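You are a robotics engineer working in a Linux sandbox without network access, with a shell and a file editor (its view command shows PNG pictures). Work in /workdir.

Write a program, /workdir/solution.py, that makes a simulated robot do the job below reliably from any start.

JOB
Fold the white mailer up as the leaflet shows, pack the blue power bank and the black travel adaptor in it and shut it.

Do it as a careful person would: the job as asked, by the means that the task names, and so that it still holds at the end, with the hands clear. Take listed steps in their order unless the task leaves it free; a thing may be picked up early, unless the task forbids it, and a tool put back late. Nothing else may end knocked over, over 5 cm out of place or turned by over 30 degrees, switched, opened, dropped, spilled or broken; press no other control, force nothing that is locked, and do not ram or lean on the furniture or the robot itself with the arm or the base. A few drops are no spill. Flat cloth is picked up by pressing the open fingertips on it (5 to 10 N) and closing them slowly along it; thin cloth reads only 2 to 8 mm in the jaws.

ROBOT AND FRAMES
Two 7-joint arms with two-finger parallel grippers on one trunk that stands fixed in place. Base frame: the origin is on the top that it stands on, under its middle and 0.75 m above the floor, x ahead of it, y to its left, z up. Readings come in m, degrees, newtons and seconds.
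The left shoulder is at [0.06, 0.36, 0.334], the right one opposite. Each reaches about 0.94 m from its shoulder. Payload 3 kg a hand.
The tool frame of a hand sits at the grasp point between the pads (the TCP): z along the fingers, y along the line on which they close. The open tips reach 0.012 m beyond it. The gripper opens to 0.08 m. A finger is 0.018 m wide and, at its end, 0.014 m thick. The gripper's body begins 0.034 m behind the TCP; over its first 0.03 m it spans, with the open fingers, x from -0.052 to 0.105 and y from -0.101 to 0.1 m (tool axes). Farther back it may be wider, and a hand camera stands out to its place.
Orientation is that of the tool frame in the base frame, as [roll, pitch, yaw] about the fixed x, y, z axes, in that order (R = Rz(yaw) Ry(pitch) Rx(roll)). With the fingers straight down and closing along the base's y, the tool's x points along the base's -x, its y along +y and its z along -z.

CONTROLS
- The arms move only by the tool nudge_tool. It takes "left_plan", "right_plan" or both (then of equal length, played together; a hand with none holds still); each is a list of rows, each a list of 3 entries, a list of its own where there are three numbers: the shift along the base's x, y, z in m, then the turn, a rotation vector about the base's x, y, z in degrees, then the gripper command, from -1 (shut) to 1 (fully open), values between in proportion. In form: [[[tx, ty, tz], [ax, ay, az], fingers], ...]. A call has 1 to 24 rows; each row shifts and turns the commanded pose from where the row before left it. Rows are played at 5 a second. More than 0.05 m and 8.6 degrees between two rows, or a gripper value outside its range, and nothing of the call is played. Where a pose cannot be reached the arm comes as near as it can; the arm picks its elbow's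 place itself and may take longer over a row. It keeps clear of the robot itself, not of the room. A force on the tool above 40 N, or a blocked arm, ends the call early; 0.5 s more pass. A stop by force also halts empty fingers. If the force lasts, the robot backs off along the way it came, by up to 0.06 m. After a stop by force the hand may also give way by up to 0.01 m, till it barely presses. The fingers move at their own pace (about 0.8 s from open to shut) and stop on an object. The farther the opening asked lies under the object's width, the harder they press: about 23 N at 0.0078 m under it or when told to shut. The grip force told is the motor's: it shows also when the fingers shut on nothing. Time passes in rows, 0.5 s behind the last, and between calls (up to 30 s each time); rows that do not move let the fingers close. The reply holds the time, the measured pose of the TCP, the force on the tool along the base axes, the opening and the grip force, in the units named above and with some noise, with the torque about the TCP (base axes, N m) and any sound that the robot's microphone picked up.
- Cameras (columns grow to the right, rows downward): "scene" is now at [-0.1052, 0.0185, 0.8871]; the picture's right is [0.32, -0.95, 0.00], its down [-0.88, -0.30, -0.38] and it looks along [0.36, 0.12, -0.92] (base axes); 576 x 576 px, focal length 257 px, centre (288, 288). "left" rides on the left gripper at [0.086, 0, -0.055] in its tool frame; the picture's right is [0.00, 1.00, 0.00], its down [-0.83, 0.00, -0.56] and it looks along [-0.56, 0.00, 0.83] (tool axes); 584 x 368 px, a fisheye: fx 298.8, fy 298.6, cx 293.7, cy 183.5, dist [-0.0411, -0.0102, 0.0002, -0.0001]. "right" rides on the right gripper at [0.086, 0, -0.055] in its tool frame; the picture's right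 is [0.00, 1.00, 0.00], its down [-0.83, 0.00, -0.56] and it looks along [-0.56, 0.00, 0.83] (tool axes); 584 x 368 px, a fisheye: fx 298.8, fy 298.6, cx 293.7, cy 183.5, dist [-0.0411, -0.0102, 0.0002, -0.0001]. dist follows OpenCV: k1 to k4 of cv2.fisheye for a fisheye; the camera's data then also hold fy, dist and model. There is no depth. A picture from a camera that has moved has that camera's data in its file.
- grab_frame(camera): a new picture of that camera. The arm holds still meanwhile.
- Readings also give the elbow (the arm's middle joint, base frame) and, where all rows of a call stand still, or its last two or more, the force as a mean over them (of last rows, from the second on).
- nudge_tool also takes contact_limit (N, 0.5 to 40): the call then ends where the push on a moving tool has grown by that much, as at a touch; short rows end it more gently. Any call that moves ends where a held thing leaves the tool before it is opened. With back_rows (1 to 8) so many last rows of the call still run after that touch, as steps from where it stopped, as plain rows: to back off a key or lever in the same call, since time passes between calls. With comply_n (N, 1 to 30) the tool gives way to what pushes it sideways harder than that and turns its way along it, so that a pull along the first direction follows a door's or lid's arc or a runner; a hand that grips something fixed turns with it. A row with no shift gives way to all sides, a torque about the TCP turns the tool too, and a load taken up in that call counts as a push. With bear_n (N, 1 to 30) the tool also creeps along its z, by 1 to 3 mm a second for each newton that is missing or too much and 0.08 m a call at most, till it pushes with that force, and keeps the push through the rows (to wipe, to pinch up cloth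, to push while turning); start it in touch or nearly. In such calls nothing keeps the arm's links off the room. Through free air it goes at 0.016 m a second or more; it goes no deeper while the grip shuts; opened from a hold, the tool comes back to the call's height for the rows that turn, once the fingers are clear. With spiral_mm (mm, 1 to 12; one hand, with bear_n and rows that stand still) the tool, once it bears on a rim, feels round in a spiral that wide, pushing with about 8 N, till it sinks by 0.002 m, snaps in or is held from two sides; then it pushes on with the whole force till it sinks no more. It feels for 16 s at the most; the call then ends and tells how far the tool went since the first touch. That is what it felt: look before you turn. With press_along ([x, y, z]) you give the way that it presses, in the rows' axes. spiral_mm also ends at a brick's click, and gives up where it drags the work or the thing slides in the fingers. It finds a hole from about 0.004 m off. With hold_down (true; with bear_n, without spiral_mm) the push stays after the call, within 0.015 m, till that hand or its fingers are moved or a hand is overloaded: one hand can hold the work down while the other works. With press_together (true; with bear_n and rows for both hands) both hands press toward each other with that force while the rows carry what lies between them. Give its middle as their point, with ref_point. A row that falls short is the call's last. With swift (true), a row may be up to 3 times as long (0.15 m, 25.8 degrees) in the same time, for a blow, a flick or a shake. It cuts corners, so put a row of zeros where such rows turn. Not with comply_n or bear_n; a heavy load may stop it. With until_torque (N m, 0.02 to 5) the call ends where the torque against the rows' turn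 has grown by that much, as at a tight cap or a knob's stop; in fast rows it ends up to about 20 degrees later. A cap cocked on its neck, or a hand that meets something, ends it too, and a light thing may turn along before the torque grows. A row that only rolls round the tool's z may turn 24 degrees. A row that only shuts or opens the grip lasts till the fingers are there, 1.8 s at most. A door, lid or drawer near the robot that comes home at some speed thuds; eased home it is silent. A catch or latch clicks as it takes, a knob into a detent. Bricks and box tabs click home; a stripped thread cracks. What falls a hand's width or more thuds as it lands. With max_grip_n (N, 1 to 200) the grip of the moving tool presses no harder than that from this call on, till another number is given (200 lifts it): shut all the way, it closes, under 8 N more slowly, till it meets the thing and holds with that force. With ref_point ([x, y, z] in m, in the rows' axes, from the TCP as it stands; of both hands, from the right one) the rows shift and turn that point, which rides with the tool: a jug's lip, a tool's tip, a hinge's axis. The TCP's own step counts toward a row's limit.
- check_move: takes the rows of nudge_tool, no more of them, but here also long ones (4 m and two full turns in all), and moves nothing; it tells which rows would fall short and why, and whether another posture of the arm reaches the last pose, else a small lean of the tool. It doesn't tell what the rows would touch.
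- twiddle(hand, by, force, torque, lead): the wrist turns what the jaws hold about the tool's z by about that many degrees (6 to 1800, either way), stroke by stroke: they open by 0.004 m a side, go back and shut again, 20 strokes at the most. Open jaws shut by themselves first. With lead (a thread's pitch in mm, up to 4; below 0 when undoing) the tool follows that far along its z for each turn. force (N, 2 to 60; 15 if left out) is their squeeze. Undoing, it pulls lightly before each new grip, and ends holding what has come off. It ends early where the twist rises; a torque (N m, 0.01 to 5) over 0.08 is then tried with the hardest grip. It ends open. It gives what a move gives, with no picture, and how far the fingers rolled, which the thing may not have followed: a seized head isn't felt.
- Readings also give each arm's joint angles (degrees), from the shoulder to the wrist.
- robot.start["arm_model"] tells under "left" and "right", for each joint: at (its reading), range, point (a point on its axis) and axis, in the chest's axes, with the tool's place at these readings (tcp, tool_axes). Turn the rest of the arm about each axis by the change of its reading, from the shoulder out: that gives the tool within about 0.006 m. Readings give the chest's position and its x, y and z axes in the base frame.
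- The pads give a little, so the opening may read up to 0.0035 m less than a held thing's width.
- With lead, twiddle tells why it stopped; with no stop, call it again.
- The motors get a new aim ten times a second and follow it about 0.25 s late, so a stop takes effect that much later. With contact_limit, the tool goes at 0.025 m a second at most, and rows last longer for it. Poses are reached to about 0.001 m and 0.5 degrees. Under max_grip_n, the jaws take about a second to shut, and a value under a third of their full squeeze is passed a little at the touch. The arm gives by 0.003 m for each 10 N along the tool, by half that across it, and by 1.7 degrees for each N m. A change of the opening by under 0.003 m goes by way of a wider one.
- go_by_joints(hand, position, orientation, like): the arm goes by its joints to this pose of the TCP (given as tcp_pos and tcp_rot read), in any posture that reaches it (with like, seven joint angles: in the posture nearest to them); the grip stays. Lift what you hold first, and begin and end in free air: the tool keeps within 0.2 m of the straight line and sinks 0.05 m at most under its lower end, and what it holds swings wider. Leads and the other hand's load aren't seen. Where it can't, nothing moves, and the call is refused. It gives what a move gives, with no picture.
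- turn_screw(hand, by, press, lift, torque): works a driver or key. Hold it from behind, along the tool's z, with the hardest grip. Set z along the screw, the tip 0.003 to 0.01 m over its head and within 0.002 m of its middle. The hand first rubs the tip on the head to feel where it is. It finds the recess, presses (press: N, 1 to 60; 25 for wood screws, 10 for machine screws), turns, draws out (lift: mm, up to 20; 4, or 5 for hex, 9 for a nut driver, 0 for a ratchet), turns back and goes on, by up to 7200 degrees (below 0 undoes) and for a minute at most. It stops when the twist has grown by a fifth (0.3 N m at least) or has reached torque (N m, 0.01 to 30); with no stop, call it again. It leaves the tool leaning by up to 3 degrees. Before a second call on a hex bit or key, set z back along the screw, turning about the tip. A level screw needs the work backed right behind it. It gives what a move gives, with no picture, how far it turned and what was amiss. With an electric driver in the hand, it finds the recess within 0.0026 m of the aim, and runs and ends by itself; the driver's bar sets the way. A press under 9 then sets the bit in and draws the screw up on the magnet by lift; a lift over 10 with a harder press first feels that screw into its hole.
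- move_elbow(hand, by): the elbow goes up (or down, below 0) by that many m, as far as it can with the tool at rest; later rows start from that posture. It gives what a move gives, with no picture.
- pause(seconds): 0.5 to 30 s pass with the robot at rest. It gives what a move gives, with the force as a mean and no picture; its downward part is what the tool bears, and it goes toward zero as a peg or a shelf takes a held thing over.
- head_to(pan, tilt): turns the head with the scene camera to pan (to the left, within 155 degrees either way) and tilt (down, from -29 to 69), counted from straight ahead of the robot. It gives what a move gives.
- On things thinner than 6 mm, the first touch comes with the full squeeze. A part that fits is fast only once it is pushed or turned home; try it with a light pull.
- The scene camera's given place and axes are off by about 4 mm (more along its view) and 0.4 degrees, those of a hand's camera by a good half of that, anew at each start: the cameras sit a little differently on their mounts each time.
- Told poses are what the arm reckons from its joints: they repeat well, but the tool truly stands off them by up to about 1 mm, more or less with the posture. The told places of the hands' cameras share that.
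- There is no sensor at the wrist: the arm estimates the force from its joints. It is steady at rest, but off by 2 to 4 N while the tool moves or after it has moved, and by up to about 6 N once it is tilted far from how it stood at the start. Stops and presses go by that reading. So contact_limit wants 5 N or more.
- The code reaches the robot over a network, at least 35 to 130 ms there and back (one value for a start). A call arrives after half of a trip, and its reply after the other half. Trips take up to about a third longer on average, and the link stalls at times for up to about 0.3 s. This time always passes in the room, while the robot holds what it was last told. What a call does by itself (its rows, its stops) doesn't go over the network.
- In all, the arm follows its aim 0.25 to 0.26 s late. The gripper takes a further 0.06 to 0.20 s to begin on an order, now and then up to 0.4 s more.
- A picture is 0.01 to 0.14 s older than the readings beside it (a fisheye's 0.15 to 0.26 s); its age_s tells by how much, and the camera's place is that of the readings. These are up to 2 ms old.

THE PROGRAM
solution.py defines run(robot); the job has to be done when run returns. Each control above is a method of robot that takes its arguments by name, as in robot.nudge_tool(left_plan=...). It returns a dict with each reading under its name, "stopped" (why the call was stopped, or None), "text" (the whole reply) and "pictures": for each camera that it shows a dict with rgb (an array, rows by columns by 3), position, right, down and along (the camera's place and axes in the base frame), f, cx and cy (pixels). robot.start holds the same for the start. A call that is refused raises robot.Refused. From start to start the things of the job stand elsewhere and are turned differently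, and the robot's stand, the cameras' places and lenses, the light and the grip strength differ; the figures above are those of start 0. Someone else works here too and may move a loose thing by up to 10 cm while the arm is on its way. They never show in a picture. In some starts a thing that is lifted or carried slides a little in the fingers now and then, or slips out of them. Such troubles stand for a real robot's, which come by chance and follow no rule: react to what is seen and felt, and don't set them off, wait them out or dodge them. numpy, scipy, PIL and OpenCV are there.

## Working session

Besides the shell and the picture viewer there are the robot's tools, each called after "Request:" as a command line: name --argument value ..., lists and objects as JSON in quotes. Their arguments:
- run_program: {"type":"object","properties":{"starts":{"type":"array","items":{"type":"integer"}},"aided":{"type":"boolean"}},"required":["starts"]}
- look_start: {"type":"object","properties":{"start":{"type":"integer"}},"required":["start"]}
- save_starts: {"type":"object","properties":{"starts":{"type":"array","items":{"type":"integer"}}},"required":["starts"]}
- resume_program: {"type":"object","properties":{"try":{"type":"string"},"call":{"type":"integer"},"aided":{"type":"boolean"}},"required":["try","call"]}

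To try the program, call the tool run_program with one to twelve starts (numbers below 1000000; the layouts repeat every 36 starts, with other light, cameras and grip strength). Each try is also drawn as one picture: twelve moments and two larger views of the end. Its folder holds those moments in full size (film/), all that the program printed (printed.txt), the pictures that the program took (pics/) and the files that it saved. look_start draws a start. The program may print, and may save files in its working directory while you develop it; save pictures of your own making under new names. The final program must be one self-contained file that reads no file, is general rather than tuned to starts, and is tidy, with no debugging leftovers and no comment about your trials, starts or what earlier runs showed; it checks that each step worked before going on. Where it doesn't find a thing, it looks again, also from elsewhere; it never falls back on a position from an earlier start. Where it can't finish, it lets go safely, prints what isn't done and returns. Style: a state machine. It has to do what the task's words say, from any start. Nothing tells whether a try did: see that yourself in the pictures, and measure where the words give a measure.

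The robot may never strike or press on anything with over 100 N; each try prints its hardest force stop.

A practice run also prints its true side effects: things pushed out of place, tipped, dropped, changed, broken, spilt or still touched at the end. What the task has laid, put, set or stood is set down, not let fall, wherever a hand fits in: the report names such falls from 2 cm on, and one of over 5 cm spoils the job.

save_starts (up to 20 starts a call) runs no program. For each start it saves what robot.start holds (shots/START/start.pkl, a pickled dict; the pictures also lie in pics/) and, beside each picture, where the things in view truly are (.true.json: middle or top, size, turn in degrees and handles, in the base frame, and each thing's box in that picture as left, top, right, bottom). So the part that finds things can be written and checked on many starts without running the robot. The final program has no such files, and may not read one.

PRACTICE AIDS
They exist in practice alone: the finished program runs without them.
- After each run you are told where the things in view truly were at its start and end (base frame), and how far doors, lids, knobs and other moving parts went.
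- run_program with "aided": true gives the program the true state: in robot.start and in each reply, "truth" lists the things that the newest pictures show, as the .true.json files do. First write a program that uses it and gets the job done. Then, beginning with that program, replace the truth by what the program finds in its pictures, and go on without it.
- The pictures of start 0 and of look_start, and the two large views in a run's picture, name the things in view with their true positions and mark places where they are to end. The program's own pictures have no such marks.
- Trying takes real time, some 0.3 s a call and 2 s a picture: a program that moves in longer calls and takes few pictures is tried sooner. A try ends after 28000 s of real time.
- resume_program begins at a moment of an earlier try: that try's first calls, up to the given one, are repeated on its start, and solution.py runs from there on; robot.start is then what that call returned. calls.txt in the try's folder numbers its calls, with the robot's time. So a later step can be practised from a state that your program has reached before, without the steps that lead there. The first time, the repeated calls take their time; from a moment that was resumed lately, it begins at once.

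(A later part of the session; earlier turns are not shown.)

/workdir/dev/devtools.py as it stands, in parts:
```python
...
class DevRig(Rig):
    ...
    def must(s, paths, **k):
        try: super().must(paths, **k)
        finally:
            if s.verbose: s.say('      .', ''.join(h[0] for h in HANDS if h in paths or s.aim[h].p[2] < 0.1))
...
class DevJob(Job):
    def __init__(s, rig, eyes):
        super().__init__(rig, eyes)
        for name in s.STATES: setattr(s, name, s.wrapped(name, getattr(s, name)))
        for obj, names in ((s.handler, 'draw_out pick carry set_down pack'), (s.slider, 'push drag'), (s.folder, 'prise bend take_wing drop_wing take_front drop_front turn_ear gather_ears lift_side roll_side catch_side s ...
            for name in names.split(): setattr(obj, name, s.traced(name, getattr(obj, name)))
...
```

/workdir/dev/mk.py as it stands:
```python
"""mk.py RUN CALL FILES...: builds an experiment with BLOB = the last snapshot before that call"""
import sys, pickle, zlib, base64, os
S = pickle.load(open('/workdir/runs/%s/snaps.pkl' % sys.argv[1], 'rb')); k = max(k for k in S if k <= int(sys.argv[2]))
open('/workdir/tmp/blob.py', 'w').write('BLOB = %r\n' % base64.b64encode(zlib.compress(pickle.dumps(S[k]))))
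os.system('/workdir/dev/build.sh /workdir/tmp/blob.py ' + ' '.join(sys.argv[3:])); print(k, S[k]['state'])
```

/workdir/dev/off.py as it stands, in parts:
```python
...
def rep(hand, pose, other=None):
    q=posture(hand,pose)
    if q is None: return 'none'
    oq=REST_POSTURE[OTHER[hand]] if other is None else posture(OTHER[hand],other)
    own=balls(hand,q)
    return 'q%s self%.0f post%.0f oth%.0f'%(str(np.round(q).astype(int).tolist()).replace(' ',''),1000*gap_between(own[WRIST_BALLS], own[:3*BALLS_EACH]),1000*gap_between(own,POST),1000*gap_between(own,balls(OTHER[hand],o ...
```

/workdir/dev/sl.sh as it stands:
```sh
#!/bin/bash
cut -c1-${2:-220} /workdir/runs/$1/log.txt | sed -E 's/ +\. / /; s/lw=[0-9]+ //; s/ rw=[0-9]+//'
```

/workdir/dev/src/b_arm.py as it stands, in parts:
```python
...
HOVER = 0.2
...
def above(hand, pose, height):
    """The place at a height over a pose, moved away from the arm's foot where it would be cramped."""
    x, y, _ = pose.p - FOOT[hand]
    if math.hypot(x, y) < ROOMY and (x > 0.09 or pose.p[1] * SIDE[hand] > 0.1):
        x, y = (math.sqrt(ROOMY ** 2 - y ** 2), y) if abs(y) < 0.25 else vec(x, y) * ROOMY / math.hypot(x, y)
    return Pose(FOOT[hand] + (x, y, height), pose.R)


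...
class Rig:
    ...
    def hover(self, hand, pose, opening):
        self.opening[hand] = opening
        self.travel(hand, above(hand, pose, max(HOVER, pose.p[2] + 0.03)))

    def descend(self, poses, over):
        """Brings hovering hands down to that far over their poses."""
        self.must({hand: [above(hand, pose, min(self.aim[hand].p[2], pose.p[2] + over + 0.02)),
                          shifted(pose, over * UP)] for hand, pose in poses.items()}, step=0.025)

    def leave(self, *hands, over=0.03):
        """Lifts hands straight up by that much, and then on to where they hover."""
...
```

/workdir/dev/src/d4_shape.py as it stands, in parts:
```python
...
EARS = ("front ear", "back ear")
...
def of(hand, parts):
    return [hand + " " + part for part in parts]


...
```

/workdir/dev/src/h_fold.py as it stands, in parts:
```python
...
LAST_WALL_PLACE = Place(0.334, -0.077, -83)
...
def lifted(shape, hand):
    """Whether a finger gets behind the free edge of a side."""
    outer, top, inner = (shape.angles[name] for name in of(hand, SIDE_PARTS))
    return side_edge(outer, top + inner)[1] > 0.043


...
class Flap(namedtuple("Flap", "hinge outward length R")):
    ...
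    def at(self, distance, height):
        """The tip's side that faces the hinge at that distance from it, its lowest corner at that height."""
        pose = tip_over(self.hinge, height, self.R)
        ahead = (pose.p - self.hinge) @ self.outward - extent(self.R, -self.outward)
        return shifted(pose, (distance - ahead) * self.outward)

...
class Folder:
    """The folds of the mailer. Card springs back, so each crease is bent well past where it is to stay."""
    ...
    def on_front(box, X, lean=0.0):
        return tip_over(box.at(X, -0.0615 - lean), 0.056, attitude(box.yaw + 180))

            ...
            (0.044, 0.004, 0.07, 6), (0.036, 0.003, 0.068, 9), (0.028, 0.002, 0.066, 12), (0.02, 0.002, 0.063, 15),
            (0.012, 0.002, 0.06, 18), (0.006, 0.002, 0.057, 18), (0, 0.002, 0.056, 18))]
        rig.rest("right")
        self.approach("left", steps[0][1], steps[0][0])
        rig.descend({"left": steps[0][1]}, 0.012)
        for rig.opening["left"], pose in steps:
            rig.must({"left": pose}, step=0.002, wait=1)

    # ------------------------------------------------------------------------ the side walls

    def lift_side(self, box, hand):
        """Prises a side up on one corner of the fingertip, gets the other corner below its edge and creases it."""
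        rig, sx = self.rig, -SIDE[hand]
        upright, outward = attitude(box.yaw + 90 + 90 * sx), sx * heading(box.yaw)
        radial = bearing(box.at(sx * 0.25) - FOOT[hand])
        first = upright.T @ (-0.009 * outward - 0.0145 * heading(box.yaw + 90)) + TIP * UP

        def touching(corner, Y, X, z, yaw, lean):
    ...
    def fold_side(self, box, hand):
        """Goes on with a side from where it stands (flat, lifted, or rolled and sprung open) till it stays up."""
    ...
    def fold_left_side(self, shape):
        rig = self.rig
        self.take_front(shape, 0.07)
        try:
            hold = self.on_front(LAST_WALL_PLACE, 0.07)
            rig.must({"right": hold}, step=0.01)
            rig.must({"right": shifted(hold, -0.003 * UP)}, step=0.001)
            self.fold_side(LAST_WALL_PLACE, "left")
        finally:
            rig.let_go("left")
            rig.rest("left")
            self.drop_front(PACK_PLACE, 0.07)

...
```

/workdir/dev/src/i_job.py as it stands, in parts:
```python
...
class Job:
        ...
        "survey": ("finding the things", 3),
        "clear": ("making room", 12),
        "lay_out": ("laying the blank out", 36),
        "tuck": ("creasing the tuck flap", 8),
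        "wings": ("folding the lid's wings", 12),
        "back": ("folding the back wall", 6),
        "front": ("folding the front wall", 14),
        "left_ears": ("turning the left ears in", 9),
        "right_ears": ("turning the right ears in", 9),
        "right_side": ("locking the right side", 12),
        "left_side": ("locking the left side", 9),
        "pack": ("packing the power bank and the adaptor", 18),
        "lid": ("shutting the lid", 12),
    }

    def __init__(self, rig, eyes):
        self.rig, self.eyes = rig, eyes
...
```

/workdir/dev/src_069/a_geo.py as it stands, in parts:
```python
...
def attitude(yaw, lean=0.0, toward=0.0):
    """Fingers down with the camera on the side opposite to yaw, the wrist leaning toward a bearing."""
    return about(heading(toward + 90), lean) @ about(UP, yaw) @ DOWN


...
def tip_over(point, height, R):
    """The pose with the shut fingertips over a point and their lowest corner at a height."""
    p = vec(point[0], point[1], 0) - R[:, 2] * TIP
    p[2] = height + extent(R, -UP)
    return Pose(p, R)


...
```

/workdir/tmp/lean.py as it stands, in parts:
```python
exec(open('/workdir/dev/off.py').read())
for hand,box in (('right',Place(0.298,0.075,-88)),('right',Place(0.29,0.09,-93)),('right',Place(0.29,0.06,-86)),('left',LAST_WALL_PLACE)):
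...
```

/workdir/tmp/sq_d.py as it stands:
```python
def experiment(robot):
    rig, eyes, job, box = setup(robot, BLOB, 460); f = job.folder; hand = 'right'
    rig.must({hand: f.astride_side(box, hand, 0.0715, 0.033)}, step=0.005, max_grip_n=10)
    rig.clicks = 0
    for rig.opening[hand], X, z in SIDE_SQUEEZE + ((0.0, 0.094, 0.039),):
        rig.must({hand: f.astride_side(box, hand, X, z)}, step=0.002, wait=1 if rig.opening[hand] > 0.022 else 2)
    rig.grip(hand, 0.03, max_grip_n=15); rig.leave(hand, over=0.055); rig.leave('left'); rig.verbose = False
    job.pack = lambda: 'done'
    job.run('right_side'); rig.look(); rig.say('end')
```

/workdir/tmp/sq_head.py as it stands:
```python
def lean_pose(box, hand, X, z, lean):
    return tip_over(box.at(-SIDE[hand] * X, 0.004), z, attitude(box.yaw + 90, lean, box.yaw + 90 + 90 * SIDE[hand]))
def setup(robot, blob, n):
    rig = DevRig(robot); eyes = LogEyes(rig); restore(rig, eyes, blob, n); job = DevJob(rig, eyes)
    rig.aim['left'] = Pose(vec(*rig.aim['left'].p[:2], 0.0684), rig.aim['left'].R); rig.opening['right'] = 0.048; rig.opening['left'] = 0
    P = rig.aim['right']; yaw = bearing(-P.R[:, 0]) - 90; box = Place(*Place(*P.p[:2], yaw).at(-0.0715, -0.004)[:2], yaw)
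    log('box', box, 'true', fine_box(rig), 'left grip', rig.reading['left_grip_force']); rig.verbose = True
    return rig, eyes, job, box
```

```bash
cd /workdir; dev/sl.sh 081_start89 170 | sed -n '200,230p' | sed -E 's/L=-[0-9]+ //; s/T=59 //; s/rbe=90 rfe=90 //'; python3 - <<'EOF'
p='/workdir/dev/src/h_fold.py'; s=open(p).read()
s=s.replace('''    # ------------------------------------------------------------------------ the side walls
''','''    def right_ear(self, box, Y):
        """Pushes a left ear in that has crept open, for it would hold the side down."""
        rig = self.rig
        outside, inside = (tip_over(box.at(X, Y), 0.04, attitude(box.yaw + 90)) for X in (-0.136, -0.101))
        rig.hover("left", outside, 0)
        rig.descend({"left": outside}, 0.04)
        rig.must({"left": [outside, inside, outside]}, step=0.008)
        rig.leave("left", over=0.04)

    # ------------------------------------------------------------------------ the side walls
'''.replace('right_ear','push_ear_in'))
s=s.replace('''            self.fold_side(LAST_WALL_PLACE, "left")
''','''            for ear, Y in zip(of("left", EARS), (-0.025, 0.02)):
                if shape.angles[ear] < 80 and not lifted(shape, "left"):
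                    self.push_ear_in(LAST_WALL_PLACE, Y)
            self.fold_side(LAST_WALL_PLACE, "left")
''')
open(p,'w').write(s)
p='/workdir/dev/devtools.py'; s=open(p).read()
s=s.replace("turn_ear gather_ears lift_side","turn_ear push_ear_in gather_ears lift_side"); open(p,'w').write(s)
EOF
cat > tmp/t.py <<'EOF'
exec(open('/workdir/dev/off.py').read())
box=LAST_WALL_PLACE
for Y in (-0.025,0.02):
  for X in (-0.136,-0.101):
    P=tip_over(box.at(X, Y), 0.04, attitude(box.yaw + 90)); print(rep('left',P,Folder.on_front(box,0.07)), rep('left',above('left',P,HOVER),Folder.on_front(box,0.07)))
EOF
python3 tmp/t.py; python3 dev/mk.py 077_start89 460 tmp/sq_head.py tmp/sq_d.py
```

```text
[775] t=1382 | l [329,13,51] F[-2,-4,-2] g12 | r [282,-153,67] F[0,1,4] g3 | box 334,-76,-83 tilt(1, 0.003) B=85 F=90 lbe=90 lfe=90 li=106 lo=90 lt=70 lw=86
[776] rock -0 gap 9.1 grip 24 t=1383 | l [329,13,51] F[1,1,-2] g9 | box 335,-76,-83 tilt(1, 0.003) B=85 F=88 lbe=90 lfe=90 li=109 lo=90 lt=71 rbe=90 r
[777] rock -3 gap 9.2 grip 24 t=1385 | l [329,13,52] F[-1,-1,-2] g9 | box 334,-76,-83 tilt(1, 0.003) B=85 F=89 lbe=90 lfe=90 li=107 lo=90 lt=73 rbe=90
[778] rock -6 gap 9.8 grip 24 t=1386 | l [329,13,52] F[1,1,1] g10 | box 335,-76,-83 tilt(1, 0.004) B=85 F=89 lbe=90 lfe=90 li=103 lo=90 lt=77 rbe=90 r
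   [779] nudge_tool  heard: click, click
[779] rock -8 gap 10.4 grip 23 t=1387 | l [330,13,52] F[0,-1,-3] g10 | box 335,-76,-83 tilt(1, 0.004) B=85 F=89 lbe=90 lfe=90 li=101 lo=90 lt=80 rbe=9
[781] rock -0 gap 14.3 grip 0 t=1390 | l [329,13,52] F[1,-1,1] g14 | box 335,-77,-83 tilt(1, 0.002) B=85 F=89 lbe=90 lfe=90 li=100 lo=90 lt=80 rbe=90 
[783] t=1393 | l [330,13,200] F[0,-1,1] g30 | r [282,-154,66] F[-1,2,4] g3 | box 335,-77,-83 B=85 F=89 lbe=90 lfe=90 li=100 lo=90 lt=80 rbe=90 ri=99 ro=90 r
[783]   squeeze_side t=1393 | box 335,-77,-83 B=85 F=89 lbe=90 lfe=90 li=100 lo=90 lt=80 rbe=90 ri=99 ro=90 rt=80
[787]   drop_front t=1401 | box 280,-1,-90 B=85 F=89 lbe=90 lfe=90 li=100 lo=90 lt=80 rbe=90 ri=99 ro=90 rt=80
== left_side [787] t=1401
[794] SHAPE3 0.80 err 0.6,-0.1,-0.1  t=1407 | box 280,-1,-90 B=85 F=89 lbe=90 lfe=90 li=100 lo=90 lt=80 ri=99 ro=90 rt=80
[797] end t=1412 | l [421,360,260] F[0,0,0] g80 | r [420,-360,259] F[2,2,0] g80 | box 280,-1,-90 lbe=90 lfe=90 li=100 lo=90 lt=80 ri=99 ro=90 rt=80 rw
q[53,13,0,158,0,10,60] self179 post112 oth64 q[53,-15,0,158,0,38,60] self179 post163 oth56
q[55,15,0,152,0,12,62] self203 post110 oth29 q[55,-10,0,152,0,38,62] self203 post160 oth23
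q[47,15,0,153,0,12,54] self198 post156 oth64 q[47,-11,0,153,0,38,54] self198 post201 oth74
q[50,17,0,148,0,14,57] self220 post155 oth30 q[50,-6,0,148,0,38,57] self220 post198 oth46
420 right_side
```

```bash
cd /workdir; ls dev dev/src; wc -l dev/src/*.py; tail -5 solution.py; cat tmp/sq_d.py
```

```text
dev:
build.sh
cam.py
data.py
devtools.py
e1.py
e10.py
e11.py
e2.py
e3.py
e4.py
e5.py
e6.py
e7.py
e8.py
e9.py
fitcol.py
fold.py
forced.py
full_truth.py
kin.py
last.sh
lg.sh
lib.py
lidsim.py
logs.sh
mk.py
mk.sh
mock.py
off.py
per.py
prise_x.py
push.py
res.py
seg.sh
short.sh
sl.sh
src
src_069
src_old
steps.py
steps2.py
steps3.py
steps4.py
tconf.py
titems.py
tlay.py
tpush.py
tshape.py
x1.py
x2.py
x3.py
x4.py
x5.py
x6.py
x7.py
x8.py
x9.py
y1.py
y2.py
y3.py
y4.py
y5.py
y6.py
y7.py
y8.py
y9.py
z1.py

dev/src:
a_geo.py
b_arm.py
c_blank.py
d1_view.py
d2_model.py
d3_find.py
d4_shape.py
e_eyes.py
f_items.py
g_slide.py
h_fold.py
i_job.py
    77 dev/src/a_geo.py
   333 dev/src/b_arm.py
   189 dev/src/c_blank.py
    91 dev/src/d1_view.py
   176 dev/src/d2_model.py
   136 dev/src/d3_find.py
   133 dev/src/d4_shape.py
   207 dev/src/e_eyes.py
   177 dev/src/f_items.py
    82 dev/src/g_slide.py
   559 dev/src/h_fold.py
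   160 dev/src/i_job.py
  2320 total
    for rig.opening[hand], X, z in SIDE_SQUEEZE + ((0.0, 0.094, 0.039),):
        rig.must({hand: f.astride_side(box, hand, X, z)}, step=0.002, wait=1 if rig.opening[hand] > 0.022 else 2)
    rig.grip(hand, 0.03, max_grip_n=15); rig.leave(hand, over=0.055); rig.leave('left'); rig.verbose = False
    job.pack = lambda: 'done'
    job.run('right_side'); rig.look(); rig.say('end')
def experiment(robot):
    rig, eyes, job, box = setup(robot, BLOB, 460); f = job.folder; hand = 'right'
    rig.must({hand: f.astride_side(box, hand, 0.0715, 0.033)}, step=0.005, max_grip_n=10)
    rig.clicks = 0
    for rig.opening[hand], X, z in SIDE_SQUEEZE + ((0.0, 0.094, 0.039),):
        rig.must({hand: f.astride_side(box, hand, X, z)}, step=0.002, wait=1 if rig.opening[hand] > 0.022 else 2)
    rig.grip(hand, 0.03, max_grip_n=15); rig.leave(hand, over=0.055); rig.leave('left'); rig.verbose = False
    job.pack = lambda: 'done'
    job.run('right_side'); rig.look(); rig.say('end')
```

Request:
resume_program --try "077_start89" --call 460 --aided true

```text
start 89: the program ran to its end; ended at 1085 s after 151 calls; force stops 0; side effects: none; picture: runs/082_start89/film.png
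truly, at the start (base frame, m): white mailer middle [0.185, 0.176, 0.002], turned 80.0 degrees; blue power bank middle [0.2, -0.174, 0.011], turned 21.0 degrees; white mailer inside top [0.181, 0.177, 0.003], turned 80.0 degrees; black travel adaptor middle [0.27, 0.541, 0.013], turned -163.0 degrees; white mailer right inner wall middle [0.22, 0.382, 0.002], turned to 0.0 degrees (shut 90.0, open 0.0); white mailer right front ear middle [0.3, 0.276, 0.002], turned to -0.0 degrees (shut 90.0, open 0.0); white mailer front wall middle [0.281, 0.16, 0.002], turned to 0.0 degrees (shut 90.0, open 0.0); white mailer right wall top middle [0.213, 0.344, 0.002], turned to 0.0 degrees (shut 90.0, open 0.0); white mailer left front ear middle [0.26, 0.044, 0.002], turned to -0.0 degrees (shut 90.0, open 0.0); white mailer right outer wall middle [0.206, 0.305, 0.002], turned to 0.0 degrees (shut 90.0, open 0.0)
truly, at the end (base frame, m): white mailer middle [0.279, 0.001, 0.002], turned -90.0 degrees; white mailer inside top [0.283, 0.001, 0.003], turned -90.0 degrees; black travel adaptor middle [0.27, 0.541, 0.013], turned -163.0 degrees; white mailer left lid wing middle [0.397, 0.085, 0.111], turned to 86.2 degrees (shut 90.0, open 0.0); white mailer right lid wing middle [0.398, -0.083, 0.111], turned to 86.5 degrees (shut 90.0, open 0.0); white mailer left wall top middle [0.279, 0.091, 0.075], turned to 79.8 degrees (shut 90.0, open 0.0); white mailer right wall top middle [0.279, -0.09, 0.075], turned to 79.9 degrees (shut 90.0, open 0.0); white mailer left back ear middle [0.313, 0.091, 0.037], turned to 89.6 degrees (shut 90.0, open 0.0); white mailer right back ear middle [0.314, -0.089, 0.037], turned to 89.6 degrees (shut 90.0, open 0.0); white mailer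 left outer wall middle [0.279, 0.094, 0.038], turned to 89.7 degrees (shut 90.0, open 0.0); white mailer right outer wall middle [0.279, -0.093, 0.038], turned to 89.7 degrees (shut 90.0, open 0.0); white mailer left inner wall middle [0.279, 0.087, 0.04], turned to 99.5 degrees (shut 90.0, open 0.0); white mailer right inner wall middle [0.279, -0.086, 0.04], turned to 99.4 degrees (shut 90.0, open 0.0); white mailer tuck flap middle [0.473, 0.001, 0.124], turned to 59.2 degrees (shut 90.0, open 0.0); white mailer lid middle [0.402, 0.001, 0.084], turned to -79.3 degrees (shut 90.0, open 0.0); white mailer back wall middle [0.341, 0.001, 0.038], turned to 88.5 degrees (shut 90.0, open 0.0)
truly, parts that move: white mailer right inner wall turns from 90 (shut) to 0 (open) degrees: 0 at the start, 0 to 110.5 on the way, 99.4 at the end; white mailer right front ear turns from 90 (shut) to 0 (open) degrees: -0 at the start, -0 to 93.1 on the way, 89.6 at the end; white mailer front wall turns from 90 (shut) to 0 (open) degrees: 0 at the start, 0 to 90.8 on the way, 89.8 at the end; white mailer right wall top turns from 90 (shut) to 0 (open) degrees: 0 at the start, 0 to 99.1 on the way, 79.9 at the end; white mailer left front ear turns from 90 (shut) to 0 (open) degrees: -0 at the start, -0 to 90 on the way, 89.6 at the end; white mailer right outer wall turns from 90 (shut) to 0 (open) degrees: 0 at the start, 0 to 90.3 on the way, 89.7 at the end; white mailer left back ear turns from 90 (shut) to 0 (open) degrees: 87.8 at the start, 67.6 to 90.2 on the way, 89.6 at the end; white mailer right back ear turns from 90 (shut) to 0 (open) degrees: 89.6 at the start, 87.8 to 93.1 on the way, 89.6 at the end
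Done.
```

```bash
cd /workdir; dev/sl.sh 082_start89 170 | grep -v -E "^\s*$" | grep -E "push_ear_in|lift_side|STATE|state|squeeze|click|fail|Fail|Trouble|end" | head -60; cat runs/082_start89/printed.txt | tail -20
```

```text
   [525] nudge_tool  heard: click, click
[529]   squeeze_side t=949 | box 299,62,-87 tilt(1, 0.002) B=90 F=90 L=-80 lbe=69 lfe=74 ri=100 ro=90 rt=80
[551]   push_ear_in t=985 | box 333,-77,-83 B=90 F=90 L=-80 lbe=70 lfe=85 ri=100 ro=90 rt=80
[555]   push_ear_in t=993 | box 333,-77,-83 B=90 F=90 L=-80 lbe=88 lfe=85 ri=100 ro=90 rt=80
[570]   lift_side t=1024 | box 334,-77,-83 B=90 F=90 L=-80 lbe=88 lfe=85 lo=22 lt=9 ri=100 ro=90 rt=80
   [593] nudge_tool  heard: click, click
[597]   squeeze_side t=1067 | box 334,-76,-83 B=88 F=90 lbe=90 lfe=90 li=100 lo=90 lt=80 ri=99 ro=90 rt=80
[611] end t=1085 | l [420,360,261] F[-1,0,-1] g80 | r [420,-360,259] F[1,0,0] g80 | box 279,1,-90 L=-79 T=59 lbe=90 li=100 lo=90 lt=80 rbe=90 ri=99 ro=90 rt=80
Done.
```

```bash
cd /workdir; cat dev/src/a_geo.py dev/src/b_arm.py
```

```text
import itertools
import math
import re
from collections import namedtuple

import cv2
import numpy as np
from scipy.spatial.transform import Rotation

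# ---------------------------------------------------------------------------- geometry

Pose = namedtuple("Pose", "p R")
HANDS = ("left", "right")
SIDE = {"left": 1, "right": -1}
OTHER = {"left": "right", "right": "left"}
UP = np.array([0.0, 0.0, 1.0])
DOWN = np.diag([-1.0, 1.0, -1.0])
TIP = 0.0124
TIP_CORNERS = np.array([(x, y, TIP) for x in (-0.009, 0.009) for y in (-0.0145, 0.0145)])


class Trouble(Exception):
    """A step that did not work."""


def vec(*values):
    return np.array(values, float)


def heading(degrees):
    return vec(math.cos(math.radians(degrees)), math.sin(math.radians(degrees)), 0)


def bearing(v):
    return math.degrees(math.atan2(v[1], v[0]))


def wrap(degrees, middle=0.0):
    return (degrees - middle + 180) % 360 - 180 + middle


def about(axis, degrees):
    return Rotation.from_rotvec(np.asarray(axis) * degrees, degrees=True).as_matrix()


def turned(v, degrees):
    """Plane vectors turned about the origin; broadcasts."""
    c, s = np.cos(np.radians(degrees)), np.sin(np.radians(degrees))
    return np.stack([c * v[..., 0] - s * v[..., 1], s * v[..., 0] + c * v[..., 1]], -1)


def attitude(yaw, lean=0.0, toward=0.0):
    """Fingers down with the camera on the side opposite to yaw, the wrist leaning toward a bearing."""
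    return about(heading(toward + 90), lean) @ about(UP, yaw) @ DOWN


def extent(R, direction):
    """How far the shut fingertips stand out from the TCP along a direction."""
    return float((TIP_CORNERS @ R.T @ direction).max())


def tip_over(point, height, R):
    """The pose with the shut fingertips over a point and their lowest corner at a height."""
    p = vec(point[0], point[1], 0) - R[:, 2] * TIP
    p[2] = height + extent(R, -UP)
    return Pose(p, R)


def shifted(pose, shift):
    return Pose(pose.p + shift, pose.R)


def between(a, b):
    """The shift and the turn that lead from one pose to another."""
    return b.p - a.p, Rotation.from_matrix(b.R @ a.R.T).as_rotvec(degrees=True)


# ---------------------------------------------------------------------------- model of the arms

FOOT = {"left": vec(0.06, 0.36, 0), "right": vec(0.06, -0.36, 0)}
JOINT_LOW = vec(-164, -99, -164, 6, -164, -33, -209)
JOINT_HIGH = vec(164, 99, 164, 174, 164, 179, 119)
LINKS = ((0, 0.333, 0), (0, 0, -90), (0, 0.316, 90), (0.0825, 0, 90), (-0.0825, 0.384, -90), (0, 0, 90),
         (0.088, 0, 90))
# Capsules (link, end, end, radius); link 7 is the tool frame.
CAPSULES = ((0, (0, 0, -0.27), (0, 0, -0.2), 0.075), (0, (0, 0, -0.15), (0, 0, 0), 0.06),
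            (0, (0, -0.07, 0), (0, 0.07, 0), 0.06), (2, (0, 0, -0.22), (0, 0, -0.07), 0.06),
            (2, (0.0825, -0.06, 0), (0.0825, 0.06, 0), 0.055), (4, (0, 0, -0.32), (0, 0, -0.2), 0.055),
            (4, (0, -0.04, -0.2), (0, -0.085, -0.05), 0.04), (4, (0, 0, 0), (0, -0.08, 0), 0.05),
            (5, (0.088, -0.01, 0), (0.088, 0.04, 0), 0.046), (6, (0, 0, 0.06), (0, 0, 0.09), 0.045),
            (7, (0, -0.075, -0.068), (0, 0.075, -0.068), 0.034), (7, (0.04, 0, -0.09), (0.088, 0, -0.062), 0.022))
BALLS_EACH = 5
WRIST_BALLS = slice(6 * BALLS_EACH, None)
POST = np.array([(0, 0, 0.02, 0.05)] + [(x, 0, 0.085, 0.032) for x in (-0.08, -0.04, 0, 0.025, 0.048)]
                + [(-0.16 * (z - 0.1), 0, z, 0.022) for z in np.arange(0.12, 0.85, 0.03)])


def link_frames(hand, q):
    m = -SIDE[hand]
    angles = np.radians([m * q[0], q[1], m * q[2], -q[3], m * q[4], 180 - q[5], m * q[6] + 180])
    frame, frames = np.eye(4), []
    frame[:3, 3] = FOOT[hand] + 0.001 * UP
    for (a, d, twist), angle in zip(LINKS, angles):
        ct, st = math.cos(math.radians(twist)), math.sin(math.radians(twist))
        c, s = math.cos(angle), math.sin(angle)
        frame = frame @ np.array([[c, -s, 0, a], [s * ct, c * ct, -st, -st * d], [s * st, c * st, ct, ct * d],
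                                  [0, 0, 0, 1]])
        frames.append(frame)
    tool = frame.copy()
    tool[:3, 3] += 0.2072 * frame[:3, 2]
    return frames + [tool]


def polar(hand, pose):
    """A pose as seen from the arm's foot: bearing, radius, height, twist of the hand and its lean."""
    offset = pose.p - FOOT[hand]
    azimuth = bearing(offset)
    R = about(UP, -azimuth) @ pose.R
    axis = np.cross(UP, -R[:, 2])
    lean = axis * math.degrees(math.acos(np.clip(-R[2, 2], -1, 1))) / max(np.linalg.norm(axis), 1e-9)
    level = about(lean, -1) @ R
    twist = wrap(bearing(-level[:, 0]), -45 * SIDE[hand])
    return vec(azimuth, math.hypot(*offset[:2]), pose.p[2], twist, lean[0], lean[1])


def from_polar(hand, values):
    azimuth, radius, height, twist, lean_x, lean_y = values
    R = about(UP, azimuth) @ about(vec(lean_x, lean_y, 0), 1) @ about(UP, twist) @ DOWN
    return Pose(FOOT[hand] + radius * heading(azimuth) + height * UP, R)


def posture(hand, pose):
    """Joint angles with the elbow up that reach a pose, or None."""
    m = -SIDE[hand]
    azimuth, _, _, twist, _, _ = polar(hand, pose)
    q = vec(m * azimuth, 15, 0, 145, 0, 20, np.clip(-m * twist, -205, 115))
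    for i in range(40):
        frames = link_frames(hand, q)
        tool = frames[7]
        error = np.r_[pose.p - tool[:3, 3], 0.3 * Rotation.from_matrix(pose.R @ tool[:3, :3].T).as_rotvec()]
        if i > 8 and np.linalg.norm(error) < 1e-4:
            return q
        axes = np.array([f[:3, 2] for f in frames[:7]]) * vec(m, 1, m, -1, m, -1, m)[:, None]
        arms = tool[:3, 3] - np.array([f[:3, 3] for f in frames[:7]])
        jacobian = np.vstack([np.cross(axes, arms).T, 0.3 * axes.T])
        inverse = jacobian.T @ np.linalg.inv(jacobian @ jacobian.T + 1e-5 * np.eye(6))
        change = np.degrees(inverse @ error)
        if i < 8:
            change -= 0.6 * (np.eye(7) - inverse @ jacobian) @ (q * vec(0, 0, 1, 0, 1, 0, 0))
        q = np.clip(q + change * min(1, 20 / max(np.abs(change).max(), 1e-9)), JOINT_LOW, JOINT_HIGH)
    return None


def balls(hand, q):
    """The arm as balls: rows of x, y, z, radius."""
    frames, rows = link_frames(hand, q), []
    for link, a, b, radius in CAPSULES:
        points = np.linspace(a, b, BALLS_EACH) @ frames[link][:3, :3].T + frames[link][:3, 3]
        rows.append(np.c_[points, np.full(BALLS_EACH, radius)])
    return np.vstack(rows)


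def gap_between(a, b):
    return float((np.linalg.norm(a[:, None, :3] - b[None, :, :3], axis=2) - a[:, None, 3] - b[None, :, 3]).min())


def clearance(hand, q, other_q):
    """The least room between an arm and its own foot, the post and the other arm."""
    own = balls(hand, q)
    return min(gap_between(own[WRIST_BALLS], own[:3 * BALLS_EACH]), gap_between(own, POST),
               gap_between(own, balls(OTHER[hand], other_q)) - 0.015)


# ---------------------------------------------------------------------------- moving the arms

OPEN = 0.08
HOVER = 0.2
ROOMY = 0.33


def above(hand, pose, height):
    """The place at a height over a pose, moved away from the arm's foot where it would be cramped."""
    x, y, _ = pose.p - FOOT[hand]
    if math.hypot(x, y) < ROOMY and (x > 0.09 or pose.p[1] * SIDE[hand] > 0.1):
        x, y = (math.sqrt(ROOMY ** 2 - y ** 2), y) if abs(y) < 0.25 else vec(x, y) * ROOMY / math.hypot(x, y)
    return Pose(FOOT[hand] + (x, y, height), pose.R)


def rest_pose(hand):
    return Pose(FOOT[hand] + vec(0.36, 0, 0.26), attitude(0))


REST_POSTURE = {hand: posture(hand, rest_pose(hand)) for hand in HANDS}


class Rig:
    """Keeps track of the commanded poses and turns paths of poses into rows."""

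    def __init__(self, robot):
        self.robot = robot
        self.reading = robot.start
        self.aim = {hand: self.pose(hand) for hand in HANDS}
        self.opening = {hand: self.gap(hand) for hand in HANDS}
        self.walls = (vec(-1, -1), vec(1, 1))
        self.clicks = 0

    def call(self, name, **arguments):
        reply = getattr(self.robot, name)(**arguments)
        if "time_s" in reply:
            self.reading = reply
            self.clicks += reply["text"].count("click")
        return reply

    def pose(self, hand):
        R = Rotation.from_euler("xyz", self.reading[hand + "_tcp_rot"], degrees=True).as_matrix()
        return Pose(vec(*self.reading[hand + "_tcp_pos"]), R)

    def joints(self, hand):
        return vec(*self.reading[hand + "_joint angles"])

    def force(self, hand):
        return vec(*self.reading[hand + "_contact_force"])

    def gap(self, hand):
        return self.reading[hand + "_finger_gap"]

    def spaced(self, paths, step):
        """The paths cut into poses that lie no more than a row apart."""
        poses = {hand: [self.aim[hand]] for hand in paths}
        for i in range(max(len(path) for path in paths.values())):
            moves = {hand: between(poses[hand][-1], path[min(i, len(path) - 1)]) for hand, path in paths.items()}
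            count = max(1, *(math.ceil(max(np.linalg.norm(shift) / step, np.linalg.norm(turn) / 8.4) - 1e-6)
                             for shift, turn in moves.values()))
            for hand, (shift, turn) in moves.items():
                p, R = poses[hand][-1]
                poses[hand] += [Pose(p + shift * k / count, about(turn, k / count) @ R) for k in range(1, count + 1)]
        return {hand: path[1:] for hand, path in poses.items()}

    def play(self, poses, options):
        """Plays poses as rows; gives the number of the row at which it stopped, or None."""
        count = len(next(iter(poses.values())))
        size = math.ceil(count / math.ceil(count / 24))
        for first in range(0, count, size):
            plans = {}
            for hand, path in poses.items():
                part = [self.aim[hand]] + path[first:first + size]
                fingers = float(np.clip(2 * self.opening[hand] / OPEN - 1, -1, 1))
                plans[hand + "_plan"] = [[v.tolist() for v in between(a, b)] + [fingers] for a, b in zip(part, part[1:])]
                self.aim[hand] = part[-1]
            reply = self.call("nudge_tool", **plans, **options)
            if reply["stopped"] or "out of reach" in reply["text"]:
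                self.aim.update({hand: self.pose(hand) for hand in (HANDS if reply["stopped"] else poses)})
                row = re.search(r"in row (\d+)", reply["stopped"] or "")
                return first + (int(row.group(1)) if row else size) - 1
        return None

    def move(self, paths, step=0.048, wait=0, **options):
        """Plays a pose or a list of poses for each hand named; False if it was stopped or fell short.

        A hand that stands by takes up its press again after a stop. After a mere jolt the rest is tried more slowly.
        """
        paths = {hand: [path] if isinstance(path, Pose) else path for hand, path in paths.items()}
        standing = {hand: self.aim[hand] for hand in HANDS if hand not in paths}
        for attempt in range(3):
            poses = {hand: path + path[-1:] * wait for hand, path in self.spaced(paths, step).items()}
            row = self.play(poses, options)
            if row is None:
                return True
            reason = self.reading["stopped"] or ""
            jolt = "passed its limit" in reason and max(np.linalg.norm(self.force(hand)) for hand in HANDS) < 30
            for hand, press in standing.items():
                for _ in range(3):
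                    if np.linalg.norm(self.aim[hand].p - press.p) > 0.0005:
                        self.play(self.spaced({hand: [press]}, 0.0015), {})
            if "contact_limit" in options or not (jolt or "left the tool" in reason):
                break
            off = sum(np.linalg.norm([pose.p - self.aim[hand].p for pose in path[:row + 1]], axis=1)
                      for hand, path in poses.items())
            paths = {hand: path[int(np.argmin(off)):] for hand, path in poses.items()}
            step = min(step, 0.02) / 2
        return False

    def must(self, paths, **options):
        if not self.move(paths, **options):
            raise Trouble("a move was stopped or fell short")

    def feel(self, hand, pose, step=0.001, limit=5):
        """Moves a hand toward a pose; True if it touched something on the way."""
        return not self.move({hand: pose}, step=step, contact_limit=limit)

    def find_edge(self, hand, touching, outward):
        """Feels for an edge that the hand should meet at a pose; gives how much farther out it is."""
        for _ in range(3):
            if not self.feel(hand, shifted(touching, -0.008 * outward)):
                raise Trouble("the finger missed an edge")
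            error = (self.pose(hand).p - touching.p) @ outward
            if error < 0.0025:
                break
        return error * outward

    def grip(self, hand, opening, **options):
        self.opening[hand] = opening
        self.move({hand: self.aim[hand]}, **options)

    def dwell(self, seconds=3):
        self.call("pause", seconds=seconds)

    def by(self, hand, shift, **options):
        return self.move({hand: shifted(self.aim[hand], shift)}, **options)

    def travel(self, hand, goal):
        """Takes a hand through free air by its joints, which also puts its elbow right."""
        q = posture(hand, goal)
        if q is None:
            raise Trouble("the %s hand does not reach there" % hand)
        if np.linalg.norm(self.aim[hand].p - goal.p) > 0.002 or np.abs(q - self.joints(hand)).max() > 8:
            try:
                reply = self.call("go_by_joints", hand=hand, position=goal.p.tolist(), like=q.tolist(),
                                  orientation=Rotation.from_matrix(goal.R).as_euler("xyz", degrees=True).tolist())
                self.aim[hand] = self.pose(hand) if reply["stopped"] else goal
            except self.robot.Refused:
                self.swing(hand, goal)
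        if np.linalg.norm(self.pose(hand).p - goal.p) > 0.005:
            self.must({hand: goal}, step=0.03)

    def passage(self, hand, goal):
        """The least room that an arm has on its way to a pose."""
        q = posture(hand, goal)
        way = [] if q is None else np.linspace(self.joints(hand), q, 9)[1:]
        return min((clearance(hand, step, self.joints(OTHER[hand])) for step in way), default=-1.0)

    def spread(self, goals):
        """Takes both hands to their poses, first the one that has more room."""
        for hand in sorted(goals, key=lambda name: -self.passage(name, goals[name])):
            if self.passage(hand, goals[hand]) < -0.012:
                self.rest(hand)
            self.travel(hand, goals[hand])

    def swing(self, hand, goal):
        """Takes a hand round its own foot."""
        ends = polar(hand, self.aim[hand]), polar(hand, goal)
        self.must({hand: [from_polar(hand, values) for values in np.linspace(*ends, 16)[1:]]})

    def hover(self, hand, pose, opening):
        self.opening[hand] = opening
        self.travel(hand, above(hand, pose, max(HOVER, pose.p[2] + 0.03)))

    def descend(self, poses, over):
        """Brings hovering hands down to that far over their poses."""
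        self.must({hand: [above(hand, pose, min(self.aim[hand].p[2], pose.p[2] + over + 0.02)),
                          shifted(pose, over * UP)] for hand, pose in poses.items()}, step=0.025)

    def leave(self, *hands, over=0.03):
        """Lifts hands straight up by that much, and then on to where they hover."""
        paths = {}
        for hand in hands:
            pose = self.aim[hand]
            clear = pose.p[2] + over + 0.02
            if pose.p[2] < HOVER - 0.01:
                paths[hand] = [shifted(pose, over / 2 * UP), shifted(pose, over * UP), above(hand, pose, clear),
                               above(hand, pose, max(HOVER, clear))]
        if paths:
            self.must(paths)

    def rest(self, *hands):
        for hand in hands:
            self.travel(hand, rest_pose(hand))

    def press(self, hand, pose, depth=0.005):
        """Holds card down under fingertips that are to stand on it at a pose."""
        self.descend({hand: pose}, 0.003)
        self.must({hand: shifted(pose, -depth * UP)}, step=0.0015)

    def seat(self, poses):
        """Feels for the table under fingertips and sets them just clear of it; gives their heights."""
        self.descend(poses, 0.003)
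        self.must({hand: shifted(pose, -0.003 * UP) for hand, pose in poses.items()}, step=0.001, wait=2)
        felt = {hand: self.pose(hand).p[2] - pose.p[2] for hand, pose in poses.items()}
        if max(felt.values()) > 0.002:
            raise Trouble("a fingertip came down on something")
        heights = {hand: (height if height > -0.002 else 0.0004) + 0.0008 for hand, height in felt.items()}
        self.must({hand: shifted(pose, heights[hand] * UP) for hand, pose in poses.items()}, wait=1)
        return heights

    def let_go(self, *hands):
        """Opens what is pinched and takes the hands up."""
        for hand in hands:
            if self.aim[hand].p[2] < HOVER - 0.01:
                if self.gap(hand) > 0.0015:
                    self.grip(hand, min(OPEN, self.gap(hand) + 0.016), max_grip_n=200)
                self.by(hand, 0.04 * UP, step=0.01)
                self.move({hand: above(hand, self.aim[hand], max(HOVER, self.aim[hand].p[2]))}, step=0.025)

    def ease(self, hand, pose):
        """How far a pose keeps from the joints' ends and from the rest of the robot: 1 is ample, under 0 too little."""
        q = posture(hand, pose)
        if q is None:
            return -1.0
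        joints = min((q - JOINT_LOW).min(), (JOINT_HIGH - q).min() + 2, (q[5] + 9) * 1.2, (100 - abs(q[4])) / 2)
        room = clearance(hand, q, REST_POSTURE[OTHER[hand]])
        body = balls(hand, q)
        walls = (np.minimum(body[:, :2] - self.walls[0], self.walls[1] - body[:, :2]) - body[:, 3:]).min()
        return min(1.0, (joints - 4) / 12, (room - 0.012) / 0.03, walls / 0.02)

    def can_work(self, hand, *poses):
        """Whether a hand comes down on the first of these poses and reaches them all with ease."""
        way = (above(hand, poses[0], HOVER), shifted(poses[0], 0.06 * UP))
        return all(self.ease(hand, pose) > 0.3 for pose in poses + way)
```

```bash
cd /workdir; cat dev/src/i_job.py; cat dev/full_truth.py; cat dev/build.sh
```

```text
# ---------------------------------------------------------------------------- the job

class Job:
    """A state machine. A state looks first: it works and stays till its goal is seen, and then names the next."""

    # State: what it brings about, and how often it may be entered.
    STATES = {
        "survey": ("finding the things", 3),
        "clear": ("making room", 12),
        "lay_out": ("laying the blank out", 36),
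        "tuck": ("creasing the tuck flap", 8),
        "wings": ("folding the lid's wings", 12),
        "back": ("folding the back wall", 6),
        "front": ("folding the front wall", 14),
        "left_ears": ("turning the left ears in", 9),
        "right_ears": ("turning the right ears in", 9),
        "right_side": ("locking the right side", 12),
        "left_side": ("locking the left side", 9),
        "pack": ("packing the power bank and the adaptor", 18),
        "lid": ("shutting the lid", 12),
    }

    def __init__(self, rig, eyes):
        self.rig, self.eyes = rig, eyes
        self.handler, self.slider, self.folder = Handler(rig, eyes), Slider(rig, eyes), Folder(rig, eyes)
        self.squeezed_twice = []

    def run(self, state="survey"):
        visits = dict.fromkeys(self.STATES, 0)
        while state != "done" and visits[state] < self.STATES[state][1]:
            visits[state] += 1
            try:
                state = getattr(self, state)() or state
            except (Trouble, self.rig.robot.Refused) as trouble:
                print("While %s: %s." % (self.STATES[state][0], trouble))
                self.rig.let_go("right", "left")
        try:
            self.rig.rest(*HANDS)
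        except Trouble as trouble:
            print("While drawing back: %s." % trouble)
        left = list(self.STATES)[list(self.STATES).index(state):] if state != "done" else []
        print("Not done: %s." % ", ".join(self.STATES[name][0] for name in left) if left else "Done.")

    def survey(self):
        self.eyes.survey()
        return "clear"

    def clear(self):
        for item in ITEMS:
            if in_the_way(item, self.eyes.item(item)):
                return self.handler.put_aside(item)
        return "lay_out"

    def lay_out(self):
        place = self.eyes.blank()
        if any(in_the_way(item, self.eyes.item(item)) for item in ITEMS):
            return "clear"
        if abs(place.x - FLAT_PLACE.x) > 0.009 or not near(place, FLAT_PLACE, 0.02, 3.4):
            return self.slider.slide(place, FLAT_PLACE)
        self.eyes.calibrate()
        return "tuck"

    def tuck(self):
        shape = self.eyes.look()
        if shape.angles["tuck"] > 40:
            return "wings"
        if not near(shape.place, FLAT_PLACE, 0.03, 7):
            return "lay_out"
        return self.folder.crease_tuck(shape)

    def wings(self):
        shape = self.eyes.look()
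        hands = [hand for hand in HANDS if shape.angles[hand + " wing"] < 82]
        if not hands:
            return "back"
        if near(shape.place, WING_PLACE, 0.022, 8):
            return self.folder.crease_wings(shape, hands)
        if shape.angles["right wing"] > 75:
            return self.folder.carry(shape, WING_PLACE)
        if abs(wrap(shape.place.yaw - WING_PLACE.yaw)) < 6:
            return self.slider.drag(shape.place, WING_PLACE.at() - shape.place.at())
        return self.slider.slide(shape.place, WING_PLACE)

    def back(self):
        shape = self.eyes.look()
        if shape.angles["back"] > 62:
            return "front"
        return self.folder.crease_back(shape)

    def front(self):
        shape = self.eyes.look()
        if shape.angles["front"] > 70:
            return "left_ears"
        if not near(shape.place, SIDE_PLACE["left"], 0.02, 4):
            return self.folder.carry(shape, SIDE_PLACE["left"])
        return self.folder.crease_front(shape)

    def ears(self, hand, following):
        shape = self.eyes.look()
        walls = [wall for wall in ("front", "back") if shape.angles["%s %s ear" % (hand, wall)] < 76]
        if not walls:
            self.eyes.fast += of(hand, EARS)
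            return following
        if not near(shape.place, SIDE_PLACE[hand], 0.02, 4):
            return self.folder.carry(shape, SIDE_PLACE[hand])
        return self.folder.turn_ears(shape, hand, walls)

    def left_ears(self):
        return self.ears("left", "right_ears")

    def right_ears(self):
        return self.ears("right", "right_side")

    def check_lock(self, shape, hand, following):
        """A side that stands is locked if both its tabs were heard, or if it still stands after a second squeeze."""
        if self.rig.clicks < 2 and hand not in self.squeezed_twice:
            self.squeezed_twice.append(hand)
            return self.folder.squeeze_again(shape, hand)
        self.eyes.fast += of(hand, LOCKED)
        return following

    def right_side(self):
        shape = self.eyes.look()
        if shape.angles["right outer"] > 80:
            return self.check_lock(shape, "right", "left_side")
        if not near(shape.place, SIDE_PLACE["right"], 0.02, 4) or shape.place.x > SIDE_PLACE["right"].x + 0.006:
            return self.folder.carry(shape, SIDE_PLACE["right"])
        return self.folder.fold_right_side(shape)

    def left_side(self):
        shape = self.eyes.look()
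        if shape.angles["left outer"] > 80:
            return self.check_lock(shape, "left", "pack")
        return self.folder.fold_left_side(shape)

    def pack(self):
        shape = self.eyes.look()
        inside = self.eyes.packed()
        if len(inside) == len(ITEMS):
            return "lid"
        if not near(shape.place, PACK_PLACE, 0.02, 6):
            return self.folder.carry(shape, PACK_PLACE)
        item = next(item for item in ITEMS if item not in inside)
        side = -np.sign(sum(inside.values()) + 1e-6)
        return self.handler.pack(item, shape.place, side * (0.026 if item == BANK else 0.03))

    def lid(self):
        shape = self.eyes.look()
        if shape.angles["back"] + shape.angles["lid"] > 152 and self.eyes.look_at_lid() > 175:
            return "done"
        if shape.angles["back"] + shape.angles["lid"] < 75 and not near(shape.place, PACK_PLACE, 0.025, 10):
            return self.folder.carry(shape, PACK_PLACE)
        return self.folder.work_lid(self.eyes.shape)


def run(robot):
    rig = Rig(robot)
    Job(rig, Eyes(rig)).run()
def experiment(robot):
    rig = DevRig(robot); DevJob(rig, LogEyes(rig)).run(); rig.look(); rig.say('end')
#!/bin/bash
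cd /workdir; cat dev/src/*.py dev/devtools.py "$@" > solution.py; python3 -m py_compile solution.py
```

```bash
cd /workdir; dev/build.sh dev/full_truth.py; rm -rf dev/src_083; cp -r dev/src dev/src_083
```

```text
(no output)
```

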